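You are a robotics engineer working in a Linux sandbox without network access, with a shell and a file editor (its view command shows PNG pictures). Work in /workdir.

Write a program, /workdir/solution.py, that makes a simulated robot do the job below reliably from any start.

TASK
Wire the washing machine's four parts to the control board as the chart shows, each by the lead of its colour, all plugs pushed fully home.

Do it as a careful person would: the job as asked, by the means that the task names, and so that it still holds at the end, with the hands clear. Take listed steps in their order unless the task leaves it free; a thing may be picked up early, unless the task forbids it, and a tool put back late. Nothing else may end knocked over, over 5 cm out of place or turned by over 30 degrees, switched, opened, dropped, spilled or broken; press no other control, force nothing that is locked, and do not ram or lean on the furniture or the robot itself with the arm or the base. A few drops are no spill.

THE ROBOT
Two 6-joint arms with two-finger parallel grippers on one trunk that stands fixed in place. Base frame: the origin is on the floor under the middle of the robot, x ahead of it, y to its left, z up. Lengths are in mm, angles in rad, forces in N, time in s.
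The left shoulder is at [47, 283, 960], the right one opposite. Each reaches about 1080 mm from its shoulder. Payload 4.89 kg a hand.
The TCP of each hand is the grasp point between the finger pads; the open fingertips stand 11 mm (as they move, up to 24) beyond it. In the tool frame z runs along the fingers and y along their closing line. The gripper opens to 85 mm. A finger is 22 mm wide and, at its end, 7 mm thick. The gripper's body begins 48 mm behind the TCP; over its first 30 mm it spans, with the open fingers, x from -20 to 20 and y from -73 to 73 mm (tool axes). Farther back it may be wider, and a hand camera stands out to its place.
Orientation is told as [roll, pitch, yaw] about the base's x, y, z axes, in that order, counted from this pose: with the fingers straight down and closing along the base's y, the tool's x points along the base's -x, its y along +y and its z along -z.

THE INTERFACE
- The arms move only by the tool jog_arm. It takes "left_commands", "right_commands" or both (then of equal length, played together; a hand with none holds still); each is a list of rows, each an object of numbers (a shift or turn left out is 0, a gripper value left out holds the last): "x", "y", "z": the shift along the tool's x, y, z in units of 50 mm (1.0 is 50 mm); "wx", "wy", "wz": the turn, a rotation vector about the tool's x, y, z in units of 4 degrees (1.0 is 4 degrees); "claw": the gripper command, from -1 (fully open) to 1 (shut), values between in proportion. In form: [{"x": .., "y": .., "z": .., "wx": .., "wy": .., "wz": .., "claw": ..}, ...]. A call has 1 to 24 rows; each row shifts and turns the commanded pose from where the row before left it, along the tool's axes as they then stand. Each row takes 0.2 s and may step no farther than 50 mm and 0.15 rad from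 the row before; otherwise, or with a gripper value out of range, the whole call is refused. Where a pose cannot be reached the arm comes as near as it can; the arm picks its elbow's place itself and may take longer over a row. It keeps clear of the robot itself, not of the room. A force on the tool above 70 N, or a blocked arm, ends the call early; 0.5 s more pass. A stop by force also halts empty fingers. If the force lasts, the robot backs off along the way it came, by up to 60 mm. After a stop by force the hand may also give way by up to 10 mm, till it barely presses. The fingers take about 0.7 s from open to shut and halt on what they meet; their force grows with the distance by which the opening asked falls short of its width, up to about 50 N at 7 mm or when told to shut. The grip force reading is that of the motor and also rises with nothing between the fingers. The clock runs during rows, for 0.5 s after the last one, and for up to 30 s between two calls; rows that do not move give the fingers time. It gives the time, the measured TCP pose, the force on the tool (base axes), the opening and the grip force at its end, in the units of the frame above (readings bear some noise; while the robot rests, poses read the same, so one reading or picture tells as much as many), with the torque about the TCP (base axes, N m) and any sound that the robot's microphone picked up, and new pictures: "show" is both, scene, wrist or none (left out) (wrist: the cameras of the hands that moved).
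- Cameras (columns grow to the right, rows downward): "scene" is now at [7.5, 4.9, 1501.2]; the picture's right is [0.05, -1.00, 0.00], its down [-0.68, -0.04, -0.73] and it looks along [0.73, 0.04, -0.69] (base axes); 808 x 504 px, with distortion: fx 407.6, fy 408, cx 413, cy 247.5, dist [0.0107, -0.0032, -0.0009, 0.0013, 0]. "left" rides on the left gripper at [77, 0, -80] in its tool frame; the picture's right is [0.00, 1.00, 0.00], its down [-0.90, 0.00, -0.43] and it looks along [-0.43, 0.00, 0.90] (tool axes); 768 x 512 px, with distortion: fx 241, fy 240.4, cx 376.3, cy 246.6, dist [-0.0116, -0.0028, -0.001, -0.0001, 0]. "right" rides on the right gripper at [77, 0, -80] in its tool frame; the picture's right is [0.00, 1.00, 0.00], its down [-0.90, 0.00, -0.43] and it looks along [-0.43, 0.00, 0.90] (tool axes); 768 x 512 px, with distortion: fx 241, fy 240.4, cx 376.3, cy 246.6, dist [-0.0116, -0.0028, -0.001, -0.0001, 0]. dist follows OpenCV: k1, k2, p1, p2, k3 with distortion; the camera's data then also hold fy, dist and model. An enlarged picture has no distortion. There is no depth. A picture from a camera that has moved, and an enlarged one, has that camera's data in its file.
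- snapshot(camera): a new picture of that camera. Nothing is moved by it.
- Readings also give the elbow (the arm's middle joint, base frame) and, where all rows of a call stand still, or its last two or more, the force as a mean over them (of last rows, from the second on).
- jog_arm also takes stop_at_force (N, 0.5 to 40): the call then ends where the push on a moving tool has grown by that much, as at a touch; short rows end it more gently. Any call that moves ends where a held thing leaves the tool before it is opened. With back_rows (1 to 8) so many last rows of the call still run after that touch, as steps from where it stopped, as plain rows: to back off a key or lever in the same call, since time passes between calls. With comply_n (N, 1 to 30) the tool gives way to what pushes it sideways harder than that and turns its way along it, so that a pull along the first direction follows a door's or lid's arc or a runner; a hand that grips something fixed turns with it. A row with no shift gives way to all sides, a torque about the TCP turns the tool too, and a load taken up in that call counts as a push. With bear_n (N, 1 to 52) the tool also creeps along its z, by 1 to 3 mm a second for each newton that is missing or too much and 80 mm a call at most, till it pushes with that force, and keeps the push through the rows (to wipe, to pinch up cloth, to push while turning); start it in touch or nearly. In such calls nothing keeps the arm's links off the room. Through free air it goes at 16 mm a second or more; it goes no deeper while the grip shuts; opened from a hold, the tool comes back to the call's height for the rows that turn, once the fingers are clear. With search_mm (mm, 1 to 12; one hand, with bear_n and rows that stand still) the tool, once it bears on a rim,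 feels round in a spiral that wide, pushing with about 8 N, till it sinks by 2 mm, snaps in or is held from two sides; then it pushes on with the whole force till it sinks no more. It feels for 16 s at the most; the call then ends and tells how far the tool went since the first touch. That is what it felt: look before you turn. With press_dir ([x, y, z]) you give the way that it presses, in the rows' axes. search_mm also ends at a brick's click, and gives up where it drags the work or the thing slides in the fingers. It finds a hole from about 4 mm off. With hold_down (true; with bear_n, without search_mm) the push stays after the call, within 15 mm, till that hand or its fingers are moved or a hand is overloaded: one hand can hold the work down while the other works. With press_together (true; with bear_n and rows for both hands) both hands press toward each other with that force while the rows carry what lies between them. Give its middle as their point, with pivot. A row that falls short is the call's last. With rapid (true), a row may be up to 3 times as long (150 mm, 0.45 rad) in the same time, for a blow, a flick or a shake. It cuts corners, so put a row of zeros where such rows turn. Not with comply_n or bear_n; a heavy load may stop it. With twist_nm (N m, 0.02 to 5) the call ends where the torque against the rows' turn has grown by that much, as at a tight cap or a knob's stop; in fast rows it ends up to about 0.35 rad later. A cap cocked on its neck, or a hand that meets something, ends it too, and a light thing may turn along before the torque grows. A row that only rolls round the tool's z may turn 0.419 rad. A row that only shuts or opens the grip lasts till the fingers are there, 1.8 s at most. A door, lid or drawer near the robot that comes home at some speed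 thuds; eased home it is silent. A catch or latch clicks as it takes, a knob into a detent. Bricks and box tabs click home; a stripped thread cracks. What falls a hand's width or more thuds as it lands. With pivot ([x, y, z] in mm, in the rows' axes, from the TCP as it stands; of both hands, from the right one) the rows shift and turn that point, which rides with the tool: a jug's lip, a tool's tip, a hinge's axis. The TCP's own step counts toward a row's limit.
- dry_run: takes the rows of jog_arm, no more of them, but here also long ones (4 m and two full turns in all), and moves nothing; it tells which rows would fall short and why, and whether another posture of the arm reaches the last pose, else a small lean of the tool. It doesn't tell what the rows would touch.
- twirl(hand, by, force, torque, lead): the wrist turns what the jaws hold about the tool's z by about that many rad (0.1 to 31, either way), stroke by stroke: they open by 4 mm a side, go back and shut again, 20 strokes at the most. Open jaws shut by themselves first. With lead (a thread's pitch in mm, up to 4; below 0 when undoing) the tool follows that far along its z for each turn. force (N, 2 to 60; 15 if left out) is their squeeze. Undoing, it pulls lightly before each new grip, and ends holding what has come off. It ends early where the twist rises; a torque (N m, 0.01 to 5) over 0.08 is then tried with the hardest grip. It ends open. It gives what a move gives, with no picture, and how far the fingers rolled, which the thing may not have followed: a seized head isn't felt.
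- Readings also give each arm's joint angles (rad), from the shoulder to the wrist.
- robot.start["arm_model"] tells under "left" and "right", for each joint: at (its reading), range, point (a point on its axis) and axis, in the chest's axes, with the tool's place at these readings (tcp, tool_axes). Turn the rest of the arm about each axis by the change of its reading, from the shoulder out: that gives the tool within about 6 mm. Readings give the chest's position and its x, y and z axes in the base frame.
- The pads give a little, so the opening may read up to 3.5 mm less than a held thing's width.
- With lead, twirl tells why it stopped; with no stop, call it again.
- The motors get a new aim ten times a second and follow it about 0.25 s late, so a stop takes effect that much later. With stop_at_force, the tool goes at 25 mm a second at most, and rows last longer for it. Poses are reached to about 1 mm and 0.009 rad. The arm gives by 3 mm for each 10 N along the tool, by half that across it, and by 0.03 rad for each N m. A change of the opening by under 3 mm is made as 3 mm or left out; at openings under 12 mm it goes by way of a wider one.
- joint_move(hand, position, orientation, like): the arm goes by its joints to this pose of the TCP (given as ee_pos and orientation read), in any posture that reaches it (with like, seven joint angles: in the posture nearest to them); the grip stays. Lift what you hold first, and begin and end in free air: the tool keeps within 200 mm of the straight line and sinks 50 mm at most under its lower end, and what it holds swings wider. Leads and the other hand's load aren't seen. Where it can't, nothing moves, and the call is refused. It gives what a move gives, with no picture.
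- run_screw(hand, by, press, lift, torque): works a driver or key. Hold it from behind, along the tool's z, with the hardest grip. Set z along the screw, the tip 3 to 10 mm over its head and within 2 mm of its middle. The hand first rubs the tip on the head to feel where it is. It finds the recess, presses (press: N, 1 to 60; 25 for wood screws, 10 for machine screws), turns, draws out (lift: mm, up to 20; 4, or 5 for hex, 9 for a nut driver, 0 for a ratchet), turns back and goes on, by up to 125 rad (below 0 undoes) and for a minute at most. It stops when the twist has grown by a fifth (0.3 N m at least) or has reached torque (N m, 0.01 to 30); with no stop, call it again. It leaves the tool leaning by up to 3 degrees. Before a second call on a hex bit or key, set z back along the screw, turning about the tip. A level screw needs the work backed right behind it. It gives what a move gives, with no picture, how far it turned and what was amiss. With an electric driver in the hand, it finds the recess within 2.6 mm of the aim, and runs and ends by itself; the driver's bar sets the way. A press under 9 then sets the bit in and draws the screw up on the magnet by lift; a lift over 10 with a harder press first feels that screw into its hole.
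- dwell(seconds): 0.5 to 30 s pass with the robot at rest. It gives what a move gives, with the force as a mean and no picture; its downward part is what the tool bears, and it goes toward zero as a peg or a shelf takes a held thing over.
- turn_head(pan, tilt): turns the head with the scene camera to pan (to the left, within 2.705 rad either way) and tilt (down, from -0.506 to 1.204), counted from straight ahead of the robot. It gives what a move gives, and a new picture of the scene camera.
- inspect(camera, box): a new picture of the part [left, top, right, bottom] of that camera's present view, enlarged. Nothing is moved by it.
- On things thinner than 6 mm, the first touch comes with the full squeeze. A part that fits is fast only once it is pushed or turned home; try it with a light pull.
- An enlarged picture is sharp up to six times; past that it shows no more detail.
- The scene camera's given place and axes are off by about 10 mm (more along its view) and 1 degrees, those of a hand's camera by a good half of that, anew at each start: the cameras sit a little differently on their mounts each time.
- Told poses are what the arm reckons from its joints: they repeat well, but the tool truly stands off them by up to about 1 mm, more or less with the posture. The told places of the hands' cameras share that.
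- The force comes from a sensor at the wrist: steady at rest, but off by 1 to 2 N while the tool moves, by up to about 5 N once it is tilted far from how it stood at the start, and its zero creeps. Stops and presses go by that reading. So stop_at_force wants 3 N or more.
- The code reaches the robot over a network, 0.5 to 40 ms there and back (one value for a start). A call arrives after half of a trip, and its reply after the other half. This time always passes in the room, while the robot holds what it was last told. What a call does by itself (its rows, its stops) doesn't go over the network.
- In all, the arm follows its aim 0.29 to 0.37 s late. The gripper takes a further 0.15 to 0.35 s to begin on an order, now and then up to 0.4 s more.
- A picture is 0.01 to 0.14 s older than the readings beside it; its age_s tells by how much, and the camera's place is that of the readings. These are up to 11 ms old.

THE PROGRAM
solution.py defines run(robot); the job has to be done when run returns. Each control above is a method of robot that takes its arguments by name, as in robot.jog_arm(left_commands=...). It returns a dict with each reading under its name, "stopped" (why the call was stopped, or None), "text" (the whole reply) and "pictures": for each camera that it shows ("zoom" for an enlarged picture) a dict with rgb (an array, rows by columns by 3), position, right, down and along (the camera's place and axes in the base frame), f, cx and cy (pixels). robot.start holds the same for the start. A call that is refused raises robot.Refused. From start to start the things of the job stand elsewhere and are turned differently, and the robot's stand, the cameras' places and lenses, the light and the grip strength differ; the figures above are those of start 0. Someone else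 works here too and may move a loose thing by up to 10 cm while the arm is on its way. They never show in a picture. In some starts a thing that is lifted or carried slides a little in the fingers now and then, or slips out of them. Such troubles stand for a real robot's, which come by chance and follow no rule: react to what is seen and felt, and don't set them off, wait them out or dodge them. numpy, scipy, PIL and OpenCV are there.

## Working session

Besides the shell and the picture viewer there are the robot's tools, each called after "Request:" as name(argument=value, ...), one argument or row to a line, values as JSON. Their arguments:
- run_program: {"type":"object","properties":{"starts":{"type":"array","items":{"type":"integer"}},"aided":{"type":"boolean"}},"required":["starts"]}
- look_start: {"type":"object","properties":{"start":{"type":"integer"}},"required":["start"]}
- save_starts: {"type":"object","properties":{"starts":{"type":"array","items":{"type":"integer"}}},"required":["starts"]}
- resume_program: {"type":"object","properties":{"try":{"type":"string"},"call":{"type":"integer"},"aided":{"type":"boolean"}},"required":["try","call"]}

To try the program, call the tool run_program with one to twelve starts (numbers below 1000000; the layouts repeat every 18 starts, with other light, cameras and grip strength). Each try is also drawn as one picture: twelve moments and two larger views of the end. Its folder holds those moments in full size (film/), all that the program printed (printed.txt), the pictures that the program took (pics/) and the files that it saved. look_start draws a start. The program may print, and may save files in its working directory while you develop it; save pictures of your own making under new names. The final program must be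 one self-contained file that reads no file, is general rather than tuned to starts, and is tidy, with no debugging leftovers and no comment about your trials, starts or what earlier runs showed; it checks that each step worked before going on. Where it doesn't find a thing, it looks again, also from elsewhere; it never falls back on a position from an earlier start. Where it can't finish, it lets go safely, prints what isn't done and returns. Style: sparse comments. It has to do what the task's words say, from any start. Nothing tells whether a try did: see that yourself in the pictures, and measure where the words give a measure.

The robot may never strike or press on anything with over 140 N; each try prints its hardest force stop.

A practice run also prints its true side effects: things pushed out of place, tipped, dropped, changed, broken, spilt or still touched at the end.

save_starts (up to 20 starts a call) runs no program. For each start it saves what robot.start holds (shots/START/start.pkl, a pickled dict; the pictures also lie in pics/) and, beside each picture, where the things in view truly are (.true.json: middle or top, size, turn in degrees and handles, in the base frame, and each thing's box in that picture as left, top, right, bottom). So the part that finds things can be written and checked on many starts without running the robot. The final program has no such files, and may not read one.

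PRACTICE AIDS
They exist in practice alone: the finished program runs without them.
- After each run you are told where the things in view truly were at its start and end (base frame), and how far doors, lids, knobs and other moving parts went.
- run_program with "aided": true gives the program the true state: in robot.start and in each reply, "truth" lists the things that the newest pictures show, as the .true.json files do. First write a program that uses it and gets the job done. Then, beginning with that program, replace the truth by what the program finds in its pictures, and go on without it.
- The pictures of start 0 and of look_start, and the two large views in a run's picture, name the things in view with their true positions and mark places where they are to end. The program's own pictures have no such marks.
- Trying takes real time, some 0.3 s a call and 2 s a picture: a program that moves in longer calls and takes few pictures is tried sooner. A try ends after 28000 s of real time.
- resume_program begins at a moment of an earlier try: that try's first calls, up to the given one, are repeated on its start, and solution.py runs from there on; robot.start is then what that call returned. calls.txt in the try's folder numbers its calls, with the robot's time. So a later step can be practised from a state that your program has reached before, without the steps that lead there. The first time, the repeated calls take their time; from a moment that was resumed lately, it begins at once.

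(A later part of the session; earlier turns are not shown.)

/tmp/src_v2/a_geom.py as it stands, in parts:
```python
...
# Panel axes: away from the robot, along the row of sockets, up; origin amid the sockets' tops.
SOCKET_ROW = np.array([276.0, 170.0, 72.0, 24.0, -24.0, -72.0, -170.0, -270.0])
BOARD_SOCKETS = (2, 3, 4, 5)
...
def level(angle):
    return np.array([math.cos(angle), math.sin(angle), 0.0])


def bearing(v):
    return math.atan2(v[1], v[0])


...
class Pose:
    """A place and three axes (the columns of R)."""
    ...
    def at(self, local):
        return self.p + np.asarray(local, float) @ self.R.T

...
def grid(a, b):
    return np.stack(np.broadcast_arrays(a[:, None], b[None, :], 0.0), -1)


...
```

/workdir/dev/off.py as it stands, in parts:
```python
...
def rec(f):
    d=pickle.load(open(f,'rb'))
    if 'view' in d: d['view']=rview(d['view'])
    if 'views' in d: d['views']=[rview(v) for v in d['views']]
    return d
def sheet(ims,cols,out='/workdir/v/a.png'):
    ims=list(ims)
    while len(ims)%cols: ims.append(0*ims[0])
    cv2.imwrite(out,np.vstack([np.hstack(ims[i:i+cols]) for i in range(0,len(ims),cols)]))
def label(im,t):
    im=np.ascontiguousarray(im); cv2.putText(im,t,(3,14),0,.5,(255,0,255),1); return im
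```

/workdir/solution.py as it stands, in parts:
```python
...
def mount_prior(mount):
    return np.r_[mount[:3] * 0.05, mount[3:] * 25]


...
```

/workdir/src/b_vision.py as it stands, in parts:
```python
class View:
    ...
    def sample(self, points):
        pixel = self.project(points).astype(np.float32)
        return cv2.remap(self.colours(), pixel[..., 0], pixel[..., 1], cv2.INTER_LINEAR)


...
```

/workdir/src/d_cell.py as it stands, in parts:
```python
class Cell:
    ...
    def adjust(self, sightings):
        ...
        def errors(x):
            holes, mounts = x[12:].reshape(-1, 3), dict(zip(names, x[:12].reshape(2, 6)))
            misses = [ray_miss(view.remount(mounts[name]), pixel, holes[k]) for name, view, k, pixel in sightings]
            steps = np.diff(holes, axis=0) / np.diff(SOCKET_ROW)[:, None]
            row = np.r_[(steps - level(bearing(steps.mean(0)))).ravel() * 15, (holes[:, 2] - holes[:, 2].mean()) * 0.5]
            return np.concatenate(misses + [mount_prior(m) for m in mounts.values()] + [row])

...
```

Request:
run_program(
  starts=[0,1,2,3,4,5,6,7,8],
)

```text
start 0: the program ran to its end; ended at 81 s after 38 calls; force stops 0; side effects: none; picture: runs/012_start0/film.png
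truly, at the start (base frame, mm): red lead middle [753.0, -239.0, 743.0]; red plug middle [736.0, -63.0, 747.0], turned 6.0 degrees; red plug middle [771.0, -414.0, 747.0], turned -174.0 degrees; blue lead middle [753.0, 346.0, 744.0]; blue plug middle [758.0, 524.0, 747.0], turned 1.0 degrees; blue plug middle [767.0, 171.0, 747.0], turned -179.0 degrees; yellow lead middle [660.0, -119.0, 743.0]; yellow plug middle [640.0, 57.0, 747.0], turned 6.0 degrees; yellow plug middle [679.0, -294.0, 747.0], turned -174.0 degrees; green lead middle [724.0, 189.0, 743.0]; green plug middle [764.0, 361.0, 747.0], turned -13.0 degrees; green plug middle [684.0, 17.0, 747.0], turned 167.0 degrees
truly, at the end (base frame, mm): red lead middle [753.0, -239.0, 743.0]; red plug middle [736.0, -63.0, 747.0], turned 6.0 degrees; red plug middle [771.0, -414.0, 747.0], turned -174.0 degrees; blue lead middle [753.0, 346.0, 744.0]; blue plug middle [758.0, 524.0, 747.0], turned 1.0 degrees; blue plug middle [767.0, 171.0, 747.0], turned -179.0 degrees; yellow lead middle [660.0, -119.0, 743.0]; yellow plug middle [640.0, 57.0, 747.0], turned 6.0 degrees; yellow plug middle [679.0, -294.0, 747.0], turned -174.0 degrees; green lead middle [724.0, 189.0, 743.0]; green plug middle [764.0, 361.0, 747.0], turned -13.0 degrees; green plug middle [684.0, 17.0, 747.0], turned 167.0 degrees
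scene [848.5  50.5 797. ]
[839.1  39.5 787.1] 0.06980388229414004 [[   0.     0.1   -0.1   -0.    -0.    -0.    -0.     0.1]
 [ 274.9  169.8   71.8   23.9  -24.   -71.8 -169.5 -269.1]
 [  -0.3   -0.2   -0.     0.1    0.1    0.1    0.1    0.2]]
edge -230.0 {'scene': (array([ 4.3,  1.6, 14.6]), array([-0.6,  0.3, -1.3])), 'right': (array([-0.5,  0.3,  6.8]), array([-0.5,  0.7,  0.2])), 'left': (array([-0.6,  5.4,  2.1]), array([ 0.2,  0.6, -0.3]))}
{'red': (3, 0), 'yellow': (2, 6), 'green': (5, 7), 'blue': (4, 1)}

start 1: the program ran to its end; ended at 80 s after 38 calls; force stops 0; side effects: none; picture: runs/012_start1/film.png
truly, at the start (base frame, mm): red lead middle [824.0, -335.0, 743.0]; red plug middle [804.0, -160.0, 747.0], turned 7.0 degrees; red plug middle [844.0, -510.0, 747.0], turned -173.0 degrees; blue lead middle [704.0, 118.0, 743.0]; blue plug middle [692.0, 293.0, 747.0], turned 4.0 degrees; blue plug middle [715.0, -59.0, 747.0], turned -176.0 degrees; yellow lead middle [749.0, -405.0, 743.0]; yellow plug middle [705.0, -234.0, 747.0], turned 14.0 degrees; yellow plug middle [793.0, -576.0, 747.0], turned -166.0 degrees; green lead middle [823.0, 169.0, 743.0]; green plug middle [843.0, 345.0, 747.0], turned -5.0 degrees; green plug middle [811.0, -6.0, 747.0], turned 175.0 degrees
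truly, at the end (base frame, mm): red lead middle [824.0, -335.0, 743.0]; red plug middle [804.0, -160.0, 747.0], turned 7.0 degrees; red plug middle [844.0, -510.0, 747.0], turned -173.0 degrees; blue lead middle [704.0, 118.0, 743.0]; blue plug middle [692.0, 293.0, 747.0], turned 4.0 degrees; blue plug middle [715.0, -59.0, 747.0], turned -176.0 degrees; yellow lead middle [749.0, -405.0, 743.0]; yellow plug middle [705.0, -234.0, 747.0], turned 14.0 degrees; yellow plug middle [793.0, -576.0, 747.0], turned -166.0 degrees; green lead middle [823.0, 169.0, 743.0]; green plug middle [843.0, 345.0, 747.0], turned -5.0 degrees; green plug middle [811.0, -6.0, 747.0], turned 175.0 degrees
scene [ 910.5 -131.5  797. ]
[ 891.  -111.1  785.6] -0.08021241738833541 [[  -0.    -0.1    0.     0.1    0.1   -0.    -0.1    0. ]
 [ 276.5  171.    72.5   24.3  -24.   -72.3 -170.7 -271.2]
 [   0.1    0.1   -0.    -0.1   -0.1   -0.     0.1    0.1]]
edge -233.0 {'scene': (array([-3.1,  3.2, -0.5]), array([-0.9, -0.8, -0.4])), 'right': (array([  0.3,   1.9, -12.3]), array([-0.1, -0.1, -0.3])), 'left': (array([-1.6, -8.1, -0.1]), array([-0.2, -0.9,  0.4]))}
{'red': (3, 0), 'yellow': (2, 6), 'green': (5, 7), 'blue': (4, 1)}

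start 2: the program ran to its end; ended at 80 s after 38 calls; force stops 0; side effects: none; picture: runs/012_start2/film.png
truly, at the start (base frame, mm): red lead middle [789.0, -375.0, 743.0]; red plug middle [750.0, -202.0, 747.0], turned 15.0 degrees; red plug middle [839.0, -543.0, 747.0], turned -165.0 degrees; blue lead middle [658.0, 144.0, 743.0]; blue plug middle [669.0, 320.0, 747.0], turned -4.0 degrees; blue plug middle [647.0, -33.0, 747.0], turned 176.0 degrees; yellow lead middle [678.0, -309.0, 743.0]; yellow plug middle [705.0, -135.0, 747.0], turned -9.0 degrees; yellow plug middle [651.0, -484.0, 747.0], turned 171.0 degrees; green lead middle [664.0, 59.0, 744.0]; green plug middle [655.0, 235.0, 747.0], turned -2.0 degrees; green plug middle [643.0, -118.0, 747.0], turned 178.0 degrees
truly, at the end (base frame, mm): red lead middle [789.0, -375.0, 743.0]; red plug middle [750.0, -202.0, 747.0], turned 15.0 degrees; red plug middle [839.0, -543.0, 747.0], turned -165.0 degrees; blue lead middle [658.0, 144.0, 743.0]; blue plug middle [669.0, 320.0, 747.0], turned -4.0 degrees; blue plug middle [647.0, -33.0, 747.0], turned 176.0 degrees; yellow lead middle [678.0, -309.0, 743.0]; yellow plug middle [705.0, -135.0, 747.0], turned -9.0 degrees; yellow plug middle [651.0, -484.0, 747.0], turned 171.0 degrees; green lead middle [664.0, 59.0, 744.0]; green plug middle [655.0, 235.0, 747.0], turned -2.0 degrees; green plug middle [643.0, -118.0, 747.0], turned 178.0 degrees
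scene [ 816.5 -117.5  797. ]
[ 839.8 -110.9  786.6] 0.0374871144513633 [[   0.     0.    -0.    -0.     0.    -0.    -0.1    0.1]
 [ 275.3  170.1   72.    24.   -24.   -72.  -169.8 -269.6]
 [  -0.     0.     0.     0.    -0.     0.1    0.1   -0.2]]
edge -232.0 {'scene': (array([  2.3,  -0.9, -12.5]), array([ 0.3, -0.6, -0.1])), 'right': (array([-4.2,  0. , -2.3]), array([0.2, 0.7, 0.8])), 'left': (array([ 0.7, -1. , -3. ]), array([-0.5, -0.3, -0.5]))}
{'red': (3, 0), 'yellow': (2, 6), 'green': (5, 7), 'blue': (4, 1)}

start 3: the program ran to its end; ended at 82 s after 38 calls; force stops 0; side effects: none; picture: runs/012_start3/film.png
truly, at the start (base frame, mm): red lead middle [742.0, -142.0, 743.0]; red plug middle [692.0, 27.0, 747.0], turned 13.0 degrees; red plug middle [771.0, -317.0, 747.0], turned -167.0 degrees; blue lead middle [738.0, 295.0, 743.0]; blue plug middle [748.0, 471.0, 747.0], turned -3.0 degrees; blue plug middle [728.0, 119.0, 747.0], turned 177.0 degrees; yellow lead middle [758.0, -254.0, 745.0]; yellow plug middle [723.0, -78.0, 747.0], turned 15.0 degrees; yellow plug middle [813.0, -420.0, 747.0], turned -165.0 degrees; green lead middle [784.0, 241.0, 743.0]; green plug middle [800.0, 416.0, 747.0], turned -5.0 degrees; green plug middle [768.0, 65.0, 747.0], turned 175.0 degrees
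truly, at the end (base frame, mm): red lead middle [742.0, -142.0, 743.0]; red plug middle [692.0, 27.0, 747.0], turned 13.0 degrees; red plug middle [771.0, -317.0, 747.0], turned -167.0 degrees; blue lead middle [738.0, 295.0, 743.0]; blue plug middle [748.0, 471.0, 747.0], turned -3.0 degrees; blue plug middle [728.0, 119.0, 747.0], turned 177.0 degrees; yellow lead middle [758.0, -254.0, 745.0]; yellow plug middle [723.0, -78.0, 747.0], turned 15.0 degrees; yellow plug middle [813.0, -420.0, 747.0], turned -165.0 degrees; green lead middle [784.0, 241.0, 743.0]; green plug middle [800.0, 416.0, 747.0], turned -5.0 degrees; green plug middle [768.0, 65.0, 747.0], turned 175.0 degrees
scene [932.5  44.5 797. ]
[889.9  38.7 786.5] 0.1374414035208491 [[   0.1    0.    -0.1   -0.1    0.     0.     0.     0. ]
 [ 275.1  170.2   72.3   24.3  -23.8  -71.9 -170.1 -270.2]
 [   0.     0.1    0.1    0.1   -0.1   -0.    -0.1   -0. ]]
edge -232.0 {'scene': (array([-6. ,  4.1, 24.3]), array([-1.5,  0.5,  0.7])), 'right': (array([-5.3, -0.8,  2.4]), array([-0. , -0.2, -0.2])), 'left': (array([  4.3,   0.4, -12.8]), array([-0.4, -0.8, -0.3]))}
{'red': (3, 0), 'yellow': (2, 6), 'green': (5, 7), 'blue': (4, 1)}

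start 4: the program ran to its end; ended at 82 s after 38 calls; force stops 0; side effects: none; picture: runs/012_start4/film.png
truly, at the start (base frame, mm): red lead middle [784.0, -266.0, 743.0]; red plug middle [753.0, -92.0, 747.0], turned 10.0 degrees; red plug middle [816.0, -439.0, 747.0], turned -170.0 degrees; blue lead middle [741.0, 272.0, 743.0]; blue plug middle [805.0, 437.0, 747.0], turned -21.0 degrees; blue plug middle [677.0, 108.0, 747.0], turned 159.0 degrees; yellow lead middle [715.0, -313.0, 743.0]; yellow plug middle [670.0, -142.0, 747.0], turned 15.0 degrees; yellow plug middle [760.0, -484.0, 747.0], turned -165.0 degrees; green lead middle [712.0, 131.0, 744.0]; green plug middle [712.0, 308.0, 748.0], turned -1.0 degrees; green plug middle [712.0, -45.0, 747.0], turned 180.0 degrees
truly, at the end (base frame, mm): red lead middle [784.0, -266.0, 743.0]; red plug middle [753.0, -92.0, 747.0], turned 10.0 degrees; red plug middle [816.0, -439.0, 747.0], turned -170.0 degrees; blue lead middle [741.0, 272.0, 743.0]; blue plug middle [805.0, 437.0, 747.0], turned -21.0 degrees; blue plug middle [677.0, 108.0, 747.0], turned 159.0 degrees; yellow lead middle [715.0, -313.0, 743.0]; yellow plug middle [670.0, -142.0, 747.0], turned 15.0 degrees; yellow plug middle [760.0, -484.0, 747.0], turned -165.0 degrees; green lead middle [712.0, 131.0, 744.0]; green plug middle [712.0, 308.0, 748.0], turned -1.0 degrees; green plug middle [712.0, -45.0, 747.0], turned 180.0 degrees
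scene [828.5  -3.5 797. ]
[840.8 -10.4 786.3] -0.12081751204880324 [[  -0.     0.1   -0.    -0.    -0.    -0.    -0.     0. ]
 [ 275.4  170.2   71.9   24.   -24.   -71.9 -169.8 -269.7]
 [  -0.1   -0.2   -0.     0.     0.     0.1    0.     0.1]]
edge -232.0 {'scene': (array([ 4.2, -1.1, -6.7]), array([ 0.1,  0.2, -0.5])), 'right': (array([ 2.7, -3.6,  9.7]), array([-0.2,  0.3,  0. ])), 'left': (array([ 2.2, -0.5,  5.7]), array([-0. ,  0.4,  0.6]))}
{'red': (3, 0), 'yellow': (2, 6), 'green': (5, 7), 'blue': (4, 1)}

start 5: the program ran to its end; ended at 80 s after 38 calls; force stops 0; side effects: none; picture: runs/012_start5/film.png
truly, at the start (base frame, mm): red lead middle [784.0, -269.0, 747.0]; red plug middle [757.0, -94.0, 747.0], turned 8.0 degrees; red plug middle [808.0, -444.0, 748.0], turned -172.0 degrees; blue lead middle [687.0, 142.0, 743.0]; blue plug middle [708.0, 317.0, 747.0], turned -7.0 degrees; blue plug middle [665.0, -33.0, 747.0], turned 173.0 degrees; yellow lead middle [760.0, -371.0, 743.0]; yellow plug middle [699.0, -206.0, 747.0], turned 20.0 degrees; yellow plug middle [821.0, -537.0, 747.0], turned -160.0 degrees; green lead middle [760.0, 199.0, 743.0]; green plug middle [754.0, 375.0, 747.0], turned 2.0 degrees; green plug middle [767.0, 23.0, 747.0], turned -178.0 degrees
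truly, at the end (base frame, mm): red lead middle [784.0, -269.0, 747.0]; red plug middle [757.0, -94.0, 747.0], turned 8.0 degrees; red plug middle [808.0, -444.0, 748.0], turned -172.0 degrees; blue lead middle [687.0, 142.0, 743.0]; blue plug middle [708.0, 317.0, 747.0], turned -7.0 degrees; blue plug middle [665.0, -33.0, 747.0], turned 173.0 degrees; yellow lead middle [760.0, -371.0, 743.0]; yellow plug middle [699.0, -206.0, 747.0], turned 20.0 degrees; yellow plug middle [821.0, -537.0, 747.0], turned -160.0 degrees; green lead middle [760.0, 199.0, 743.0]; green plug middle [754.0, 375.0, 747.0], turned 2.0 degrees; green plug middle [767.0, 23.0, 747.0], turned -178.0 degrees
scene [820.5 -61.5 797. ]
[839.5 -60.8 786.7] -0.10945345000989753 [[  -0.     0.     0.     0.    -0.1   -0.1    0.1   -0. ]
 [ 274.7  169.6   71.6   23.8  -24.   -71.6 -169.2 -268.8]
 [  -0.3   -0.4   -0.1    0.     0.1    0.1    0.1    0.5]]
edge -230.0 {'scene': (array([ 7.6, -1.3, -1.1]), array([ 0.2, -0.5,  0.1])), 'right': (array([ 0.2, -0.4, -4.7]), array([-0.5,  0.1,  0. ])), 'left': (array([ 1.6,  4.4, -2.2]), array([-0.6,  0.2,  0.1]))}
{'red': (3, 0), 'yellow': (2, 6), 'green': (5, 7), 'blue': (4, 1)}

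start 6: the program ran to its end; ended at 82 s after 38 calls; force stops 0; side effects: none; picture: runs/012_start6/film.png
truly, at the start (base frame, mm): red lead middle [816.0, -323.0, 743.0]; red plug middle [795.0, -148.0, 747.0], turned 7.0 degrees; red plug middle [837.0, -498.0, 747.0], turned -173.0 degrees; blue lead middle [750.0, 214.0, 743.0]; blue plug middle [747.0, 390.0, 747.0], turned 1.0 degrees; blue plug middle [752.0, 37.0, 747.0], turned -179.0 degrees; yellow lead middle [714.0, -242.0, 743.0]; yellow plug middle [695.0, -66.0, 747.0], turned 6.0 degrees; yellow plug middle [733.0, -417.0, 747.0], turned -174.0 degrees; green lead middle [776.0, 66.0, 743.0]; green plug middle [786.0, 241.0, 747.0], turned -6.0 degrees; green plug middle [748.0, -110.0, 747.0], turned 174.0 degrees
truly, at the end (base frame, mm): red lead middle [816.0, -323.0, 743.0]; red plug middle [795.0, -148.0, 747.0], turned 7.0 degrees; red plug middle [837.0, -498.0, 747.0], turned -173.0 degrees; blue lead middle [750.0, 214.0, 743.0]; blue plug middle [747.0, 390.0, 747.0], turned 1.0 degrees; blue plug middle [752.0, 37.0, 747.0], turned -179.0 degrees; yellow lead middle [714.0, -242.0, 743.0]; yellow plug middle [695.0, -66.0, 747.0], turned 6.0 degrees; yellow plug middle [733.0, -417.0, 747.0], turned -174.0 degrees; green lead middle [776.0, 66.0, 743.0]; green plug middle [786.0, 241.0, 747.0], turned -6.0 degrees; green plug middle [748.0, -110.0, 747.0], turned 174.0 degrees
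scene [850.5 -51.5 797. ]
[890.3 -61.2 787.1] -0.13499087928406758 [[  -0.     0.     0.     0.    -0.    -0.     0.    -0. ]
 [ 274.5  169.6   71.8   24.1  -23.8  -71.7 -169.4 -269. ]
 [  -0.4   -0.3   -0.     0.     0.1    0.1    0.1    0.3]]
edge -231.0 {'scene': (array([ 3.6, -2.5, -1.4]), array([ 0.7,  0.2, -0.6])), 'right': (array([-3.5,  2.7, -3. ]), array([-0.3,  0.2, -0.3])), 'left': (array([-0.3,  0. ,  7.8]), array([-0.2, -0.1,  0.6]))}
{'red': (3, 0), 'yellow': (2, 6), 'green': (5, 7), 'blue': (4, 1)}

start 7: the program ran to its end; ended at 82 s after 38 calls; force stops 0; side effects: none; picture: runs/012_start7/film.png
truly, at the start (base frame, mm): red lead middle [747.0, -240.0, 743.0]; red plug middle [738.0, -63.0, 747.0], turned 3.0 degrees; red plug middle [757.0, -416.0, 747.0], turned -177.0 degrees; blue lead middle [655.0, 205.0, 743.0]; blue plug middle [658.0, 381.0, 747.0], turned -1.0 degrees; blue plug middle [651.0, 28.0, 747.0], turned 179.0 degrees; yellow lead middle [676.0, -241.0, 743.0]; yellow plug middle [648.0, -66.0, 747.0], turned 9.0 degrees; yellow plug middle [704.0, -415.0, 747.0], turned -171.0 degrees; green lead middle [715.0, 239.0, 743.0]; green plug middle [708.0, 415.0, 747.0], turned 2.0 degrees; green plug middle [721.0, 63.0, 747.0], turned -178.0 degrees
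truly, at the end (base frame, mm): red lead middle [747.0, -240.0, 743.0]; red plug middle [738.0, -63.0, 747.0], turned 3.0 degrees; red plug middle [757.0, -416.0, 747.0], turned -177.0 degrees; blue lead middle [655.0, 205.0, 743.0]; blue plug middle [658.0, 381.0, 747.0], turned -1.0 degrees; blue plug middle [651.0, 28.0, 747.0], turned 179.0 degrees; yellow lead middle [676.0, -241.0, 743.0]; yellow plug middle [648.0, -66.0, 747.0], turned 9.0 degrees; yellow plug middle [704.0, -415.0, 747.0], turned -171.0 degrees; green lead middle [715.0, 239.0, 743.0]; green plug middle [708.0, 415.0, 747.0], turned 2.0 degrees; green plug middle [721.0, 63.0, 747.0], turned -178.0 degrees
scene [804.5 -35.5 797. ]
[840.   -9.7 786.7] -0.14364205509849814 [[  -0.1   -0.     0.1    0.1    0.1    0.    -0.    -0.1]
 [ 275.   170.1   72.    24.   -24.1  -72.  -169.8 -269.4]
 [  -0.    -0.    -0.1   -0.1   -0.1    0.     0.1    0.2]]
edge -232.0 {'scene': (array([-6.8, -2.3, -8.6]), array([ 0.6, -1. , -1.4])), 'right': (array([-3.6, -5.6,  1.7]), array([-0.1,  0.5, -0.1])), 'left': (array([3.7, 1.5, 4.5]), array([-0. , -0.1, -0.4]))}
{'red': (3, 0), 'yellow': (2, 6), 'green': (5, 7), 'blue': (4, 1)}

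start 8: the program ran to its end; ended at 83 s after 38 calls; force stops 0; side effects: none; picture: runs/012_start8/film.png
truly, at the start (base frame, mm): red lead middle [735.0, -243.0, 743.0]; red plug middle [739.0, -66.0, 747.0], turned -1.0 degrees; red plug middle [732.0, -419.0, 747.0], turned 179.0 degrees; blue lead middle [659.0, 197.0, 743.0]; blue plug middle [639.0, 372.0, 747.0], turned 7.0 degrees; blue plug middle [679.0, 21.0, 747.0], turned -173.0 degrees; yellow lead middle [699.0, -237.0, 743.0]; yellow plug middle [700.0, -60.0, 747.0], turned 0.0 degrees; yellow plug middle [698.0, -413.0, 747.0], turned 180.0 degrees; green lead middle [764.0, 253.0, 743.0]; green plug middle [801.0, 426.0, 747.0], turned -11.0 degrees; green plug middle [735.0, 79.0, 747.0], turned 169.0 degrees
truly, at the end (base frame, mm): red lead middle [735.0, -243.0, 743.0]; red plug middle [739.0, -66.0, 747.0], turned -1.0 degrees; red plug middle [732.0, -419.0, 747.0], turned 179.0 degrees; blue lead middle [659.0, 197.0, 743.0]; blue plug middle [639.0, 372.0, 747.0], turned 7.0 degrees; blue plug middle [679.0, 21.0, 747.0], turned -173.0 degrees; yellow lead middle [699.0, -237.0, 743.0]; yellow plug middle [700.0, -60.0, 747.0], turned 0.0 degrees; yellow plug middle [698.0, -413.0, 747.0], turned 180.0 degrees; green lead middle [764.0, 253.0, 743.0]; green plug middle [801.0, 426.0, 747.0], turned -11.0 degrees; green plug middle [735.0, 79.0, 747.0], turned 169.0 degrees
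scene [840.5   6.5 797. ]
[840.7 -11.1 785.2] -0.279225049881263 [[  -0.1   -0.1    0.1    0.1    0.     0.    -0.    -0.1]
 [ 276.4  170.9   72.4   24.1  -24.2  -72.3 -170.6 -270.7]
 [   0.3   -0.    -0.2   -0.2   -0.2   -0.     0.1    0.3]]
edge -232.0 {'scene': (array([  2.3,   2.1, -24.5]), array([-0.4,  0.8,  0.4])), 'right': (array([ 4. , -1.7,  6.1]), array([-0.5, -1.2,  0.4])), 'left': (array([ 6. ,  2. , -6.2]), array([-0.3,  0.3,  0.6]))}
{'red': (3, 0), 'yellow': (2, 6), 'green': (5, 7), 'blue': (4, 1)}
```

```bash
cd /workdir && python3 - <<'E'
for p in ('src/a_geom.py','src/d_cell.py','solution.py'):
    s=open(p).read()
    s=s.replace("np.array([276.0, 170.0,","np.array([275.0, 170.0,")
    old=s[s.index("            steps = np.diff(holes, axis=0)"):s.index("            return np.concatenate(misses + [mount_prior(m) for m in mounts")] if 'steps = np.diff(holes' in s else None
    if old:
        s=s.replace(old,"""            offsets = holes - holes.mean(0)
            row = (offsets - np.outer(SOCKET_ROW - SOCKET_ROW.mean(), level(bearing(SOCKET_ROW @ offsets)))).ravel()
""")
    open(p,'w').write(s)
E
python3 -m py_compile solution.py; grep -n "row = (offsets" -B6 -A3 solution.py
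```

```text
739-        names = [arm.name for arm in self.arms]
740-
741-        def errors(x):
742-            holes, mounts = x[12:].reshape(-1, 3), dict(zip(names, x[:12].reshape(2, 6)))
743-            misses = [ray_miss(view.remount(mounts[name]), pixel, holes[k]) for name, view, k, pixel in sightings]
744-            offsets = holes - holes.mean(0)
745:            row = (offsets - np.outer(SOCKET_ROW - SOCKET_ROW.mean(), level(bearing(SOCKET_ROW @ offsets)))).ravel()
746-            return np.concatenate(misses + [mount_prior(m) for m in mounts.values()] + [row])
747-
748-        x = least_squares(errors, np.concatenate([self.mounts[n] for n in names] + [self.holes.ravel()]), loss="soft_l1").x
```

Request:
run_program(
  starts=[9,10,11,12,13,14,15,16,17],
)

```text
start 9: the program ran to its end; ended at 78 s after 38 calls; force stops 0; side effects: none; picture: runs/013_start9/film.png
truly, at the start (base frame, mm): red lead middle [754.0, -276.0, 743.0]; red plug middle [745.0, -100.0, 747.0], turned 3.0 degrees; red plug middle [763.0, -452.0, 747.0], turned -177.0 degrees; blue lead middle [640.0, 180.0, 743.0]; blue plug middle [641.0, 356.0, 747.0], turned 0.0 degrees; blue plug middle [640.0, 3.0, 747.0], turned 180.0 degrees; yellow lead middle [680.0, -173.0, 743.0]; yellow plug middle [688.0, 4.0, 747.0], turned -2.0 degrees; yellow plug middle [673.0, -349.0, 747.0], turned 178.0 degrees; green lead middle [766.0, 218.0, 743.0]; green plug middle [817.0, 388.0, 747.0], turned -13.0 degrees; green plug middle [740.0, 44.0, 747.0], turned 167.0 degrees
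truly, at the end (base frame, mm): red lead middle [754.0, -276.0, 743.0]; red plug middle [745.0, -100.0, 747.0], turned 3.0 degrees; red plug middle [763.0, -452.0, 747.0], turned -177.0 degrees; blue lead middle [640.0, 180.0, 743.0]; blue plug middle [641.0, 356.0, 747.0], turned 0.0 degrees; blue plug middle [640.0, 3.0, 747.0], turned 180.0 degrees; yellow lead middle [680.0, -173.0, 743.0]; yellow plug middle [688.0, 4.0, 747.0], turned -2.0 degrees; yellow plug middle [673.0, -349.0, 747.0], turned 178.0 degrees; green lead middle [766.0, 218.0, 743.0]; green plug middle [817.0, 388.0, 747.0], turned -13.0 degrees; green plug middle [740.0, 44.0, 747.0], turned 167.0 degrees
scene [830.5  -9.5 797. ]
[840.3 -11.4 786. ] -0.0510201671932617 [[  -0.     0.    -0.    -0.     0.     0.    -0.     0. ]
 [ 275.   170.1   72.    24.   -24.1  -72.  -170.  -270. ]
 [   0.    -0.    -0.    -0.    -0.     0.    -0.     0.1]]
edge -231.0 {'scene': (array([-4. ,  0.9, -7.6]), array([-0.1,  0.3, -1. ])), 'right': (array([-0.2, -0.3,  3.8]), array([-0.5, -0.5, -0.3])), 'left': (array([-0.1,  0.1,  0.5]), array([ 0.3, -0.7,  0.2]))}
{'red': (3, 0), 'yellow': (2, 6), 'green': (5, 7), 'blue': (4, 1)}

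start 10: the program ran to its end; ended at 83 s after 38 calls; force stops 0; side effects: none; picture: runs/013_start10/film.png
truly, at the start (base frame, mm): red lead middle [787.0, -205.0, 743.0]; red plug middle [774.0, -29.0, 747.0], turned 4.0 degrees; red plug middle [800.0, -381.0, 747.0], turned -176.0 degrees; blue lead middle [727.0, 236.0, 743.0]; blue plug middle [757.0, 409.0, 747.0], turned -10.0 degrees; blue plug middle [696.0, 62.0, 747.0], turned 170.0 degrees; yellow lead middle [731.0, -276.0, 743.0]; yellow plug middle [724.0, -100.0, 747.0], turned 3.0 degrees; yellow plug middle [739.0, -452.0, 747.0], turned -177.0 degrees; green lead middle [823.0, 213.0, 743.0]; green plug middle [836.0, 390.0, 747.0], turned -3.0 degrees; green plug middle [817.0, 37.0, 747.0], turned 177.0 degrees
truly, at the end (base frame, mm): red lead middle [787.0, -205.0, 743.0]; red plug middle [774.0, -29.0, 747.0], turned 4.0 degrees; red plug middle [800.0, -381.0, 747.0], turned -176.0 degrees; blue lead middle [727.0, 236.0, 743.0]; blue plug middle [757.0, 409.0, 747.0], turned -10.0 degrees; blue plug middle [696.0, 62.0, 747.0], turned 170.0 degrees; yellow lead middle [731.0, -276.0, 743.0]; yellow plug middle [724.0, -100.0, 747.0], turned 3.0 degrees; yellow plug middle [739.0, -452.0, 747.0], turned -177.0 degrees; green lead middle [823.0, 213.0, 743.0]; green plug middle [836.0, 390.0, 747.0], turned -3.0 degrees; green plug middle [817.0, 37.0, 747.0], turned 177.0 degrees
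scene [868.5  18.5 797. ]
[889.8 -11.6 786.6] -0.03380654809507784 [[  -0.1    0.1   -0.    -0.     0.1    0.    -0.    -0. ]
 [ 274.9  169.9   71.9   23.9  -24.1  -72.  -169.8 -269.7]
 [  -0.1   -0.1   -0.     0.     0.     0.1    0.     0.1]]
edge -232.0 {'scene': (array([  5.5,   0. , -17.9]), array([0.2, 1.2, 0.8])), 'right': (array([1.6, 2.1, 8.9]), array([ 0. ,  0.2, -0.1])), 'left': (array([-0.7, -1.5, -5.8]), array([-0.6,  0.5, -0.1]))}
{'red': (3, 0), 'yellow': (2, 6), 'green': (5, 7), 'blue': (4, 1)}

start 11: the program ran to its end; ended at 79 s after 38 calls; force stops 0; side effects: none; picture: runs/013_start11/film.png
truly, at the start (base frame, mm): red lead middle [723.0, -253.0, 743.0]; red plug middle [723.0, -78.0, 747.0], turned 1.0 degrees; red plug middle [724.0, -427.0, 747.0], turned -178.0 degrees; blue lead middle [682.0, 233.0, 744.0]; blue plug middle [682.0, 409.0, 747.0], turned -1.0 degrees; blue plug middle [673.0, 56.0, 748.0], turned 172.0 degrees; yellow lead middle [713.0, -277.0, 744.0]; yellow plug middle [662.0, -105.0, 747.0], turned 9.0 degrees; yellow plug middle [772.0, -445.0, 747.0], turned -166.0 degrees; green lead middle [681.0, 156.0, 743.0]; green plug middle [715.0, 329.0, 747.0], turned -11.0 degrees; green plug middle [647.0, -16.0, 747.0], turned 170.0 degrees
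truly, at the end (base frame, mm): red lead middle [723.0, -253.0, 743.0]; red plug middle [723.0, -78.0, 747.0], turned 1.0 degrees; red plug middle [724.0, -427.0, 747.0], turned -178.0 degrees; blue lead middle [682.0, 233.0, 744.0]; blue plug middle [682.0, 409.0, 747.0], turned -1.0 degrees; blue plug middle [673.0, 56.0, 748.0], turned 172.0 degrees; yellow lead middle [713.0, -277.0, 744.0]; yellow plug middle [662.0, -105.0, 747.0], turned 9.0 degrees; yellow plug middle [772.0, -445.0, 747.0], turned -166.0 degrees; green lead middle [681.0, 156.0, 743.0]; green plug middle [715.0, 329.0, 747.0], turned -11.0 degrees; green plug middle [647.0, -16.0, 747.0], turned 170.0 degrees
scene [822.5   4.5 797. ]
[839.6  -9.7 786.7] 0.010598551380024888 [[   0.     0.    -0.     0.    -0.    -0.    -0.     0. ]
 [ 275.   170.1   72.    24.   -24.   -72.  -170.1 -270. ]
 [   0.1    0.1    0.1   -0.    -0.    -0.    -0.1   -0.1]]
edge -230.0 {'scene': (array([ 4.2, -0.8,  7.5]), array([ 0.1,  0.5, -0.2])), 'right': (array([  4.9,  -8.8, -16.9]), array([-0.5,  0.6, -0.5])), 'left': (array([-0.3,  5.4, 14.5]), array([-0.4,  0.6, -0.2]))}
{'red': (3, 0), 'yellow': (2, 6), 'green': (5, 7), 'blue': (4, 1)}

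start 12: the program ran to its end; ended at 81 s after 38 calls; force stops 0; side effects: none; picture: runs/013_start12/film.png
truly, at the start (base frame, mm): red lead middle [757.0, -273.0, 743.0]; red plug middle [766.0, -97.0, 747.0], turned -3.0 degrees; red plug middle [749.0, -449.0, 747.0], turned 177.0 degrees; blue lead middle [659.0, 228.0, 743.0]; blue plug middle [673.0, 404.0, 747.0], turned -5.0 degrees; blue plug middle [644.0, 52.0, 747.0], turned 175.0 degrees; yellow lead middle [733.0, -209.0, 743.0]; yellow plug middle [756.0, -34.0, 747.0], turned -7.0 degrees; yellow plug middle [710.0, -384.0, 747.0], turned 173.0 degrees; green lead middle [717.0, 132.0, 743.0]; green plug middle [724.0, 308.0, 747.0], turned -2.0 degrees; green plug middle [709.0, -45.0, 747.0], turned 178.0 degrees
truly, at the end (base frame, mm): red lead middle [757.0, -273.0, 743.0]; red plug middle [766.0, -97.0, 747.0], turned -3.0 degrees; red plug middle [749.0, -449.0, 747.0], turned 177.0 degrees; blue lead middle [659.0, 228.0, 743.0]; blue plug middle [673.0, 404.0, 747.0], turned -5.0 degrees; blue plug middle [644.0, 52.0, 747.0], turned 175.0 degrees; yellow lead middle [733.0, -209.0, 743.0]; yellow plug middle [756.0, -34.0, 747.0], turned -7.0 degrees; yellow plug middle [710.0, -384.0, 747.0], turned 173.0 degrees; green lead middle [717.0, 132.0, 743.0]; green plug middle [724.0, 308.0, 747.0], turned -2.0 degrees; green plug middle [709.0, -45.0, 747.0], turned 178.0 degrees
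scene [824.5 -27.5 797. ]
[840.1  -9.1 785.6] -0.02403159107218275 [[  -0.1   -0.     0.     0.     0.1    0.    -0.    -0.1]
 [ 275.7  170.6   72.3   24.2  -24.1  -72.3 -170.7 -270.8]
 [   0.3    0.1   -0.    -0.1   -0.3   -0.1    0.     0.2]]
edge -232.0 {'scene': (array([-0.7, -0. , -7. ]), array([ 0.1, -1. ,  0.7])), 'right': (array([-1.8, -1.3, -2.5]), array([ 0.1, -0. , -0.1])), 'left': (array([-4.7, -3.7, -1.9]), array([-0.1,  0.2, -0.1]))}
{'red': (3, 0), 'yellow': (2, 6), 'green': (5, 7), 'blue': (4, 1)}

start 13: the program ran to its end; ended at 82 s after 38 calls; force stops 0; side effects: none; picture: runs/013_start13/film.png
truly, at the start (base frame, mm): red lead middle [753.0, -234.0, 743.0]; red plug middle [751.0, -57.0, 747.0], turned 1.0 degrees; red plug middle [755.0, -410.0, 747.0], turned -179.0 degrees; blue lead middle [671.0, 241.0, 743.0]; blue plug middle [660.0, 417.0, 747.0], turned 3.0 degrees; blue plug middle [681.0, 64.0, 747.0], turned -177.0 degrees; yellow lead middle [664.0, -210.0, 743.0]; yellow plug middle [676.0, -34.0, 747.0], turned -4.0 degrees; yellow plug middle [652.0, -386.0, 747.0], turned 176.0 degrees; green lead middle [754.0, 214.0, 743.0]; green plug middle [762.0, 391.0, 747.0], turned -3.0 degrees; green plug middle [745.0, 38.0, 747.0], turned 177.0 degrees
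truly, at the end (base frame, mm): red lead middle [753.0, -234.0, 743.0]; red plug middle [751.0, -57.0, 747.0], turned 1.0 degrees; red plug middle [755.0, -410.0, 747.0], turned -179.0 degrees; blue lead middle [671.0, 241.0, 743.0]; blue plug middle [660.0, 417.0, 747.0], turned 3.0 degrees; blue plug middle [681.0, 64.0, 747.0], turned -177.0 degrees; yellow lead middle [664.0, -210.0, 743.0]; yellow plug middle [676.0, -34.0, 747.0], turned -4.0 degrees; yellow plug middle [652.0, -386.0, 747.0], turned 176.0 degrees; green lead middle [754.0, 214.0, 743.0]; green plug middle [762.0, 391.0, 747.0], turned -3.0 degrees; green plug middle [745.0, 38.0, 747.0], turned 177.0 degrees
scene [834.5   4.5 797. ]
[840.2 -11.1 786.5] -0.019931735429376048 [[   0.1    0.    -0.1   -0.1    0.    -0.     0.     0. ]
 [ 274.9  169.9   71.9   24.1  -23.9  -71.9 -169.9 -270. ]
 [   0.     0.     0.1    0.1   -0.    -0.    -0.1   -0.1]]
edge -231.0 {'scene': (array([-0.1,  0.9, -1.1]), array([-0.2,  0.8,  0.7])), 'right': (array([-4.7, -2.1, -7. ]), array([-0.4,  0.5, -0.7])), 'left': (array([-1.4,  1.5, -2. ]), array([-0. ,  0.4, -0.3]))}
{'red': (3, 0), 'yellow': (2, 6), 'green': (5, 7), 'blue': (4, 1)}

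start 14: the program ran to its end; ended at 80 s after 38 calls; force stops 0; side effects: none; picture: runs/013_start14/film.png
truly, at the start (base frame, mm): red lead middle [758.0, -339.0, 743.0]; red plug middle [736.0, -164.0, 747.0], turned 7.0 degrees; red plug middle [781.0, -514.0, 747.0], turned -173.0 degrees; blue lead middle [795.0, 260.0, 748.0]; blue plug middle [831.0, 432.0, 747.0], turned -12.0 degrees; blue plug middle [759.0, 87.0, 747.0], turned 168.0 degrees; yellow lead middle [685.0, -330.0, 743.0]; yellow plug middle [675.0, -154.0, 747.0], turned 3.0 degrees; yellow plug middle [695.0, -506.0, 747.0], turned -177.0 degrees; green lead middle [690.0, 103.0, 743.0]; green plug middle [702.0, 279.0, 747.0], turned -4.0 degrees; green plug middle [677.0, -73.0, 747.0], turned 176.0 degrees
truly, at the end (base frame, mm): red lead middle [758.0, -339.0, 743.0]; red plug middle [736.0, -164.0, 747.0], turned 7.0 degrees; red plug middle [781.0, -514.0, 747.0], turned -173.0 degrees; blue lead middle [795.0, 260.0, 748.0]; blue plug middle [831.0, 432.0, 747.0], turned -12.0 degrees; blue plug middle [759.0, 87.0, 747.0], turned 168.0 degrees; yellow lead middle [685.0, -330.0, 743.0]; yellow plug middle [675.0, -154.0, 747.0], turned 3.0 degrees; yellow plug middle [695.0, -506.0, 747.0], turned -177.0 degrees; green lead middle [690.0, 103.0, 743.0]; green plug middle [702.0, 279.0, 747.0], turned -4.0 degrees; green plug middle [677.0, -73.0, 747.0], turned 176.0 degrees
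scene [818.5 -29.5 797. ]
[841.6 -60.1 786.2] -0.135979997938227 [[  -0.1   -0.     0.1    0.1    0.     0.    -0.1   -0. ]
 [ 275.8  170.7   72.3   24.1  -24.2  -72.4 -170.6 -270.6]
 [   0.1   -0.1   -0.2   -0.2   -0.1   -0.     0.2    0.3]]
edge -232.0 {'scene': (array([ 5.7, -1.5,  3.5]), array([0.3, 1.2, 0.1])), 'right': (array([1.2, 0.8, 4.9]), array([ 0.1,  0.2, -0.2])), 'left': (array([-1.9,  5.9, -1.6]), array([-0.7, -0.3,  0.1]))}
{'red': (3, 0), 'yellow': (2, 6), 'green': (5, 7), 'blue': (4, 1)}

start 15: the program ran to its end; ended at 80 s after 38 calls; force stops 0; side effects: none; picture: runs/013_start15/film.png
truly, at the start (base frame, mm): red lead middle [720.0, -213.0, 744.0]; red plug middle [723.0, -38.0, 747.0], turned 0.0 degrees; red plug middle [732.0, -384.0, 748.0], turned -168.0 degrees; blue lead middle [672.0, 216.0, 743.0]; blue plug middle [685.0, 392.0, 747.0], turned -4.0 degrees; blue plug middle [660.0, 40.0, 747.0], turned 176.0 degrees; yellow lead middle [695.0, -290.0, 744.0]; yellow plug middle [701.0, -114.0, 747.0], turned -2.0 degrees; yellow plug middle [690.0, -465.0, 747.0], turned 178.0 degrees; green lead middle [757.0, 254.0, 743.0]; green plug middle [784.0, 428.0, 747.0], turned -9.0 degrees; green plug middle [730.0, 79.0, 747.0], turned 171.0 degrees
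truly, at the end (base frame, mm): red lead middle [720.0, -213.0, 744.0]; red plug middle [723.0, -38.0, 747.0], turned 0.0 degrees; red plug middle [732.0, -384.0, 748.0], turned -168.0 degrees; blue lead middle [672.0, 216.0, 743.0]; blue plug middle [685.0, 392.0, 747.0], turned -4.0 degrees; blue plug middle [660.0, 40.0, 747.0], turned 176.0 degrees; yellow lead middle [695.0, -290.0, 744.0]; yellow plug middle [701.0, -114.0, 747.0], turned -2.0 degrees; yellow plug middle [690.0, -465.0, 747.0], turned 178.0 degrees; green lead middle [757.0, 254.0, 743.0]; green plug middle [784.0, 428.0, 747.0], turned -9.0 degrees; green plug middle [730.0, 79.0, 747.0], turned 171.0 degrees
scene [858.5  -3.5 797. ]
[840.9 -10.5 786.5] -0.09604621748316004 [[   0.     0.     0.     0.    -0.    -0.     0.     0. ]
 [ 275.1  170.1   72.    24.   -24.1  -72.  -170.  -270. ]
 [  -0.    -0.1    0.     0.    -0.     0.     0.    -0. ]]
edge -231.0 {'scene': (array([-3.6,  3.6, -7.8]), array([-0.9,  0.5, -0.4])), 'right': (array([-1.7, -4.2, -3.5]), array([-0.2, -0. , -0.1])), 'left': (array([ 4.3, -0.9,  0.2]), array([-0.2,  0. , -0. ]))}
{'red': (3, 0), 'yellow': (2, 6), 'green': (5, 7), 'blue': (4, 1)}

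start 16: the program ran to its end; ended at 80 s after 38 calls; force stops 0; side effects: none; picture: runs/013_start16/film.png
truly, at the start (base frame, mm): red lead middle [755.0, -151.0, 743.0]; red plug middle [721.0, 23.0, 747.0], turned 11.0 degrees; red plug middle [788.0, -324.0, 747.0], turned -169.0 degrees; blue lead middle [771.0, 389.0, 743.0]; blue plug middle [782.0, 565.0, 747.0], turned -4.0 degrees; blue plug middle [760.0, 213.0, 747.0], turned 176.0 degrees; yellow lead middle [694.0, -65.0, 743.0]; yellow plug middle [705.0, 111.0, 747.0], turned -4.0 degrees; yellow plug middle [686.0, -241.0, 747.0], turned 177.0 degrees; green lead middle [687.0, 222.0, 743.0]; green plug middle [717.0, 395.0, 747.0], turned -10.0 degrees; green plug middle [655.0, 48.0, 747.0], turned 170.0 degrees
truly, at the end (base frame, mm): red lead middle [755.0, -151.0, 743.0]; red plug middle [721.0, 23.0, 747.0], turned 11.0 degrees; red plug middle [788.0, -324.0, 747.0], turned -169.0 degrees; blue lead middle [771.0, 389.0, 743.0]; blue plug middle [782.0, 565.0, 747.0], turned -4.0 degrees; blue plug middle [760.0, 213.0, 747.0], turned 176.0 degrees; yellow lead middle [694.0, -65.0, 743.0]; yellow plug middle [705.0, 111.0, 747.0], turned -4.0 degrees; yellow plug middle [686.0, -241.0, 747.0], turned 177.0 degrees; green lead middle [687.0, 222.0, 743.0]; green plug middle [717.0, 395.0, 747.0], turned -10.0 degrees; green plug middle [655.0, 48.0, 747.0], turned 170.0 degrees
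scene [840.5  88.5 797. ]
[841.   89.8 786.9] -0.15463653009295225 [[  -0.     0.    -0.     0.     0.     0.     0.    -0. ]
 [ 274.9  170.    72.    24.   -24.   -71.9 -170.  -270.1]
 [  -0.1    0.1    0.1    0.1    0.    -0.    -0.1   -0.1]]
edge -231.0 {'scene': (array([-3.6,  1.3, -2.8]), array([-0.3,  0.2, -0.5])), 'right': (array([-3.7, -2.1, -0.9]), array([-0.4, -0.6,  0.6])), 'left': (array([5.3, 1.5, 2.5]), array([-0.1,  0.5, -0.1]))}
{'red': (3, 0), 'yellow': (2, 6), 'green': (5, 7), 'blue': (4, 1)}

start 17: the program ran to its end; ended at 79 s after 38 calls; force stops 0; side effects: none; picture: runs/013_start17/film.png
truly, at the start (base frame, mm): red lead middle [762.0, -283.0, 743.0]; red plug middle [764.0, -106.0, 747.0], turned -1.0 degrees; red plug middle [760.0, -459.0, 747.0], turned 179.0 degrees; blue lead middle [647.0, 208.0, 743.0]; blue plug middle [656.0, 384.0, 747.0], turned -3.0 degrees; blue plug middle [638.0, 31.0, 747.0], turned 177.0 degrees; yellow lead middle [738.0, -222.0, 743.0]; yellow plug middle [750.0, -46.0, 747.0], turned -4.0 degrees; yellow plug middle [726.0, -398.0, 747.0], turned 176.0 degrees; green lead middle [700.0, 189.0, 743.0]; green plug middle [719.0, 364.0, 747.0], turned -6.0 degrees; green plug middle [681.0, 14.0, 747.0], turned 174.0 degrees
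truly, at the end (base frame, mm): red lead middle [762.0, -283.0, 743.0]; red plug middle [764.0, -106.0, 747.0], turned -1.0 degrees; red plug middle [760.0, -459.0, 747.0], turned 179.0 degrees; blue lead middle [647.0, 208.0, 743.0]; blue plug middle [656.0, 384.0, 747.0], turned -3.0 degrees; blue plug middle [638.0, 31.0, 747.0], turned 177.0 degrees; yellow lead middle [738.0, -222.0, 743.0]; yellow plug middle [750.0, -46.0, 747.0], turned -4.0 degrees; yellow plug middle [726.0, -398.0, 747.0], turned 176.0 degrees; green lead middle [700.0, 189.0, 743.0]; green plug middle [719.0, 364.0, 747.0], turned -6.0 degrees; green plug middle [681.0, 14.0, 747.0], turned 174.0 degrees
scene [828.5 -15.5 797. ]
[839.8 -11.4 786.2] 0.02400348034815278 [[  -0.1    0.     0.     0.1    0.     0.    -0.1   -0. ]
 [ 275.5  170.4   72.2   24.   -24.2  -72.3 -170.3 -270.3]
 [   0.1   -0.1   -0.2   -0.2   -0.1   -0.     0.1    0.3]]
edge -232.0 {'scene': (array([-3.4, -0.2, 11. ]), array([-0. , -0. , -0.1])), 'right': (array([3.8, 2.6, 6.3]), array([-0.2,  0.6, -0.6])), 'left': (array([-4. ,  5.5, 11.1]), array([ 0.1,  0. , -0.8]))}
{'red': (3, 0), 'yellow': (2, 6), 'green': (5, 7), 'blue': (4, 1)}
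```

```bash
cd /workdir && mkdir -p dev/cells && for s in $(seq 0 17); do cp runs/01[23]_start$s/cell.pkl dev/cells/$s.pkl; done; cat > dev/ov.py <<'E'
exec(open('/workdir/dev/off.py').read())
ims=[]
for s in map(int,sys.argv[1:]):
    d=rec(f'/workdir/dev/cells/{s}.pkl'); P=Pose(*d['panel'])
    u=np.arange(20,-260,-1.4); v=np.arange(560,-560,-1.4)
    W=P.at(grid(u,v)-Z*40)
    im=np.where(v[None,:,None]>0,d['views'][1].sample(W),d['views'][0].sample(W))[:,:,::-1].clip(0,255).astype(np.uint8)
    ims.append(label(im,str(s)))
sheet(ims,2)
E
python3 dev/ov.py $(seq 0 17)
```

```text
(no output)
```

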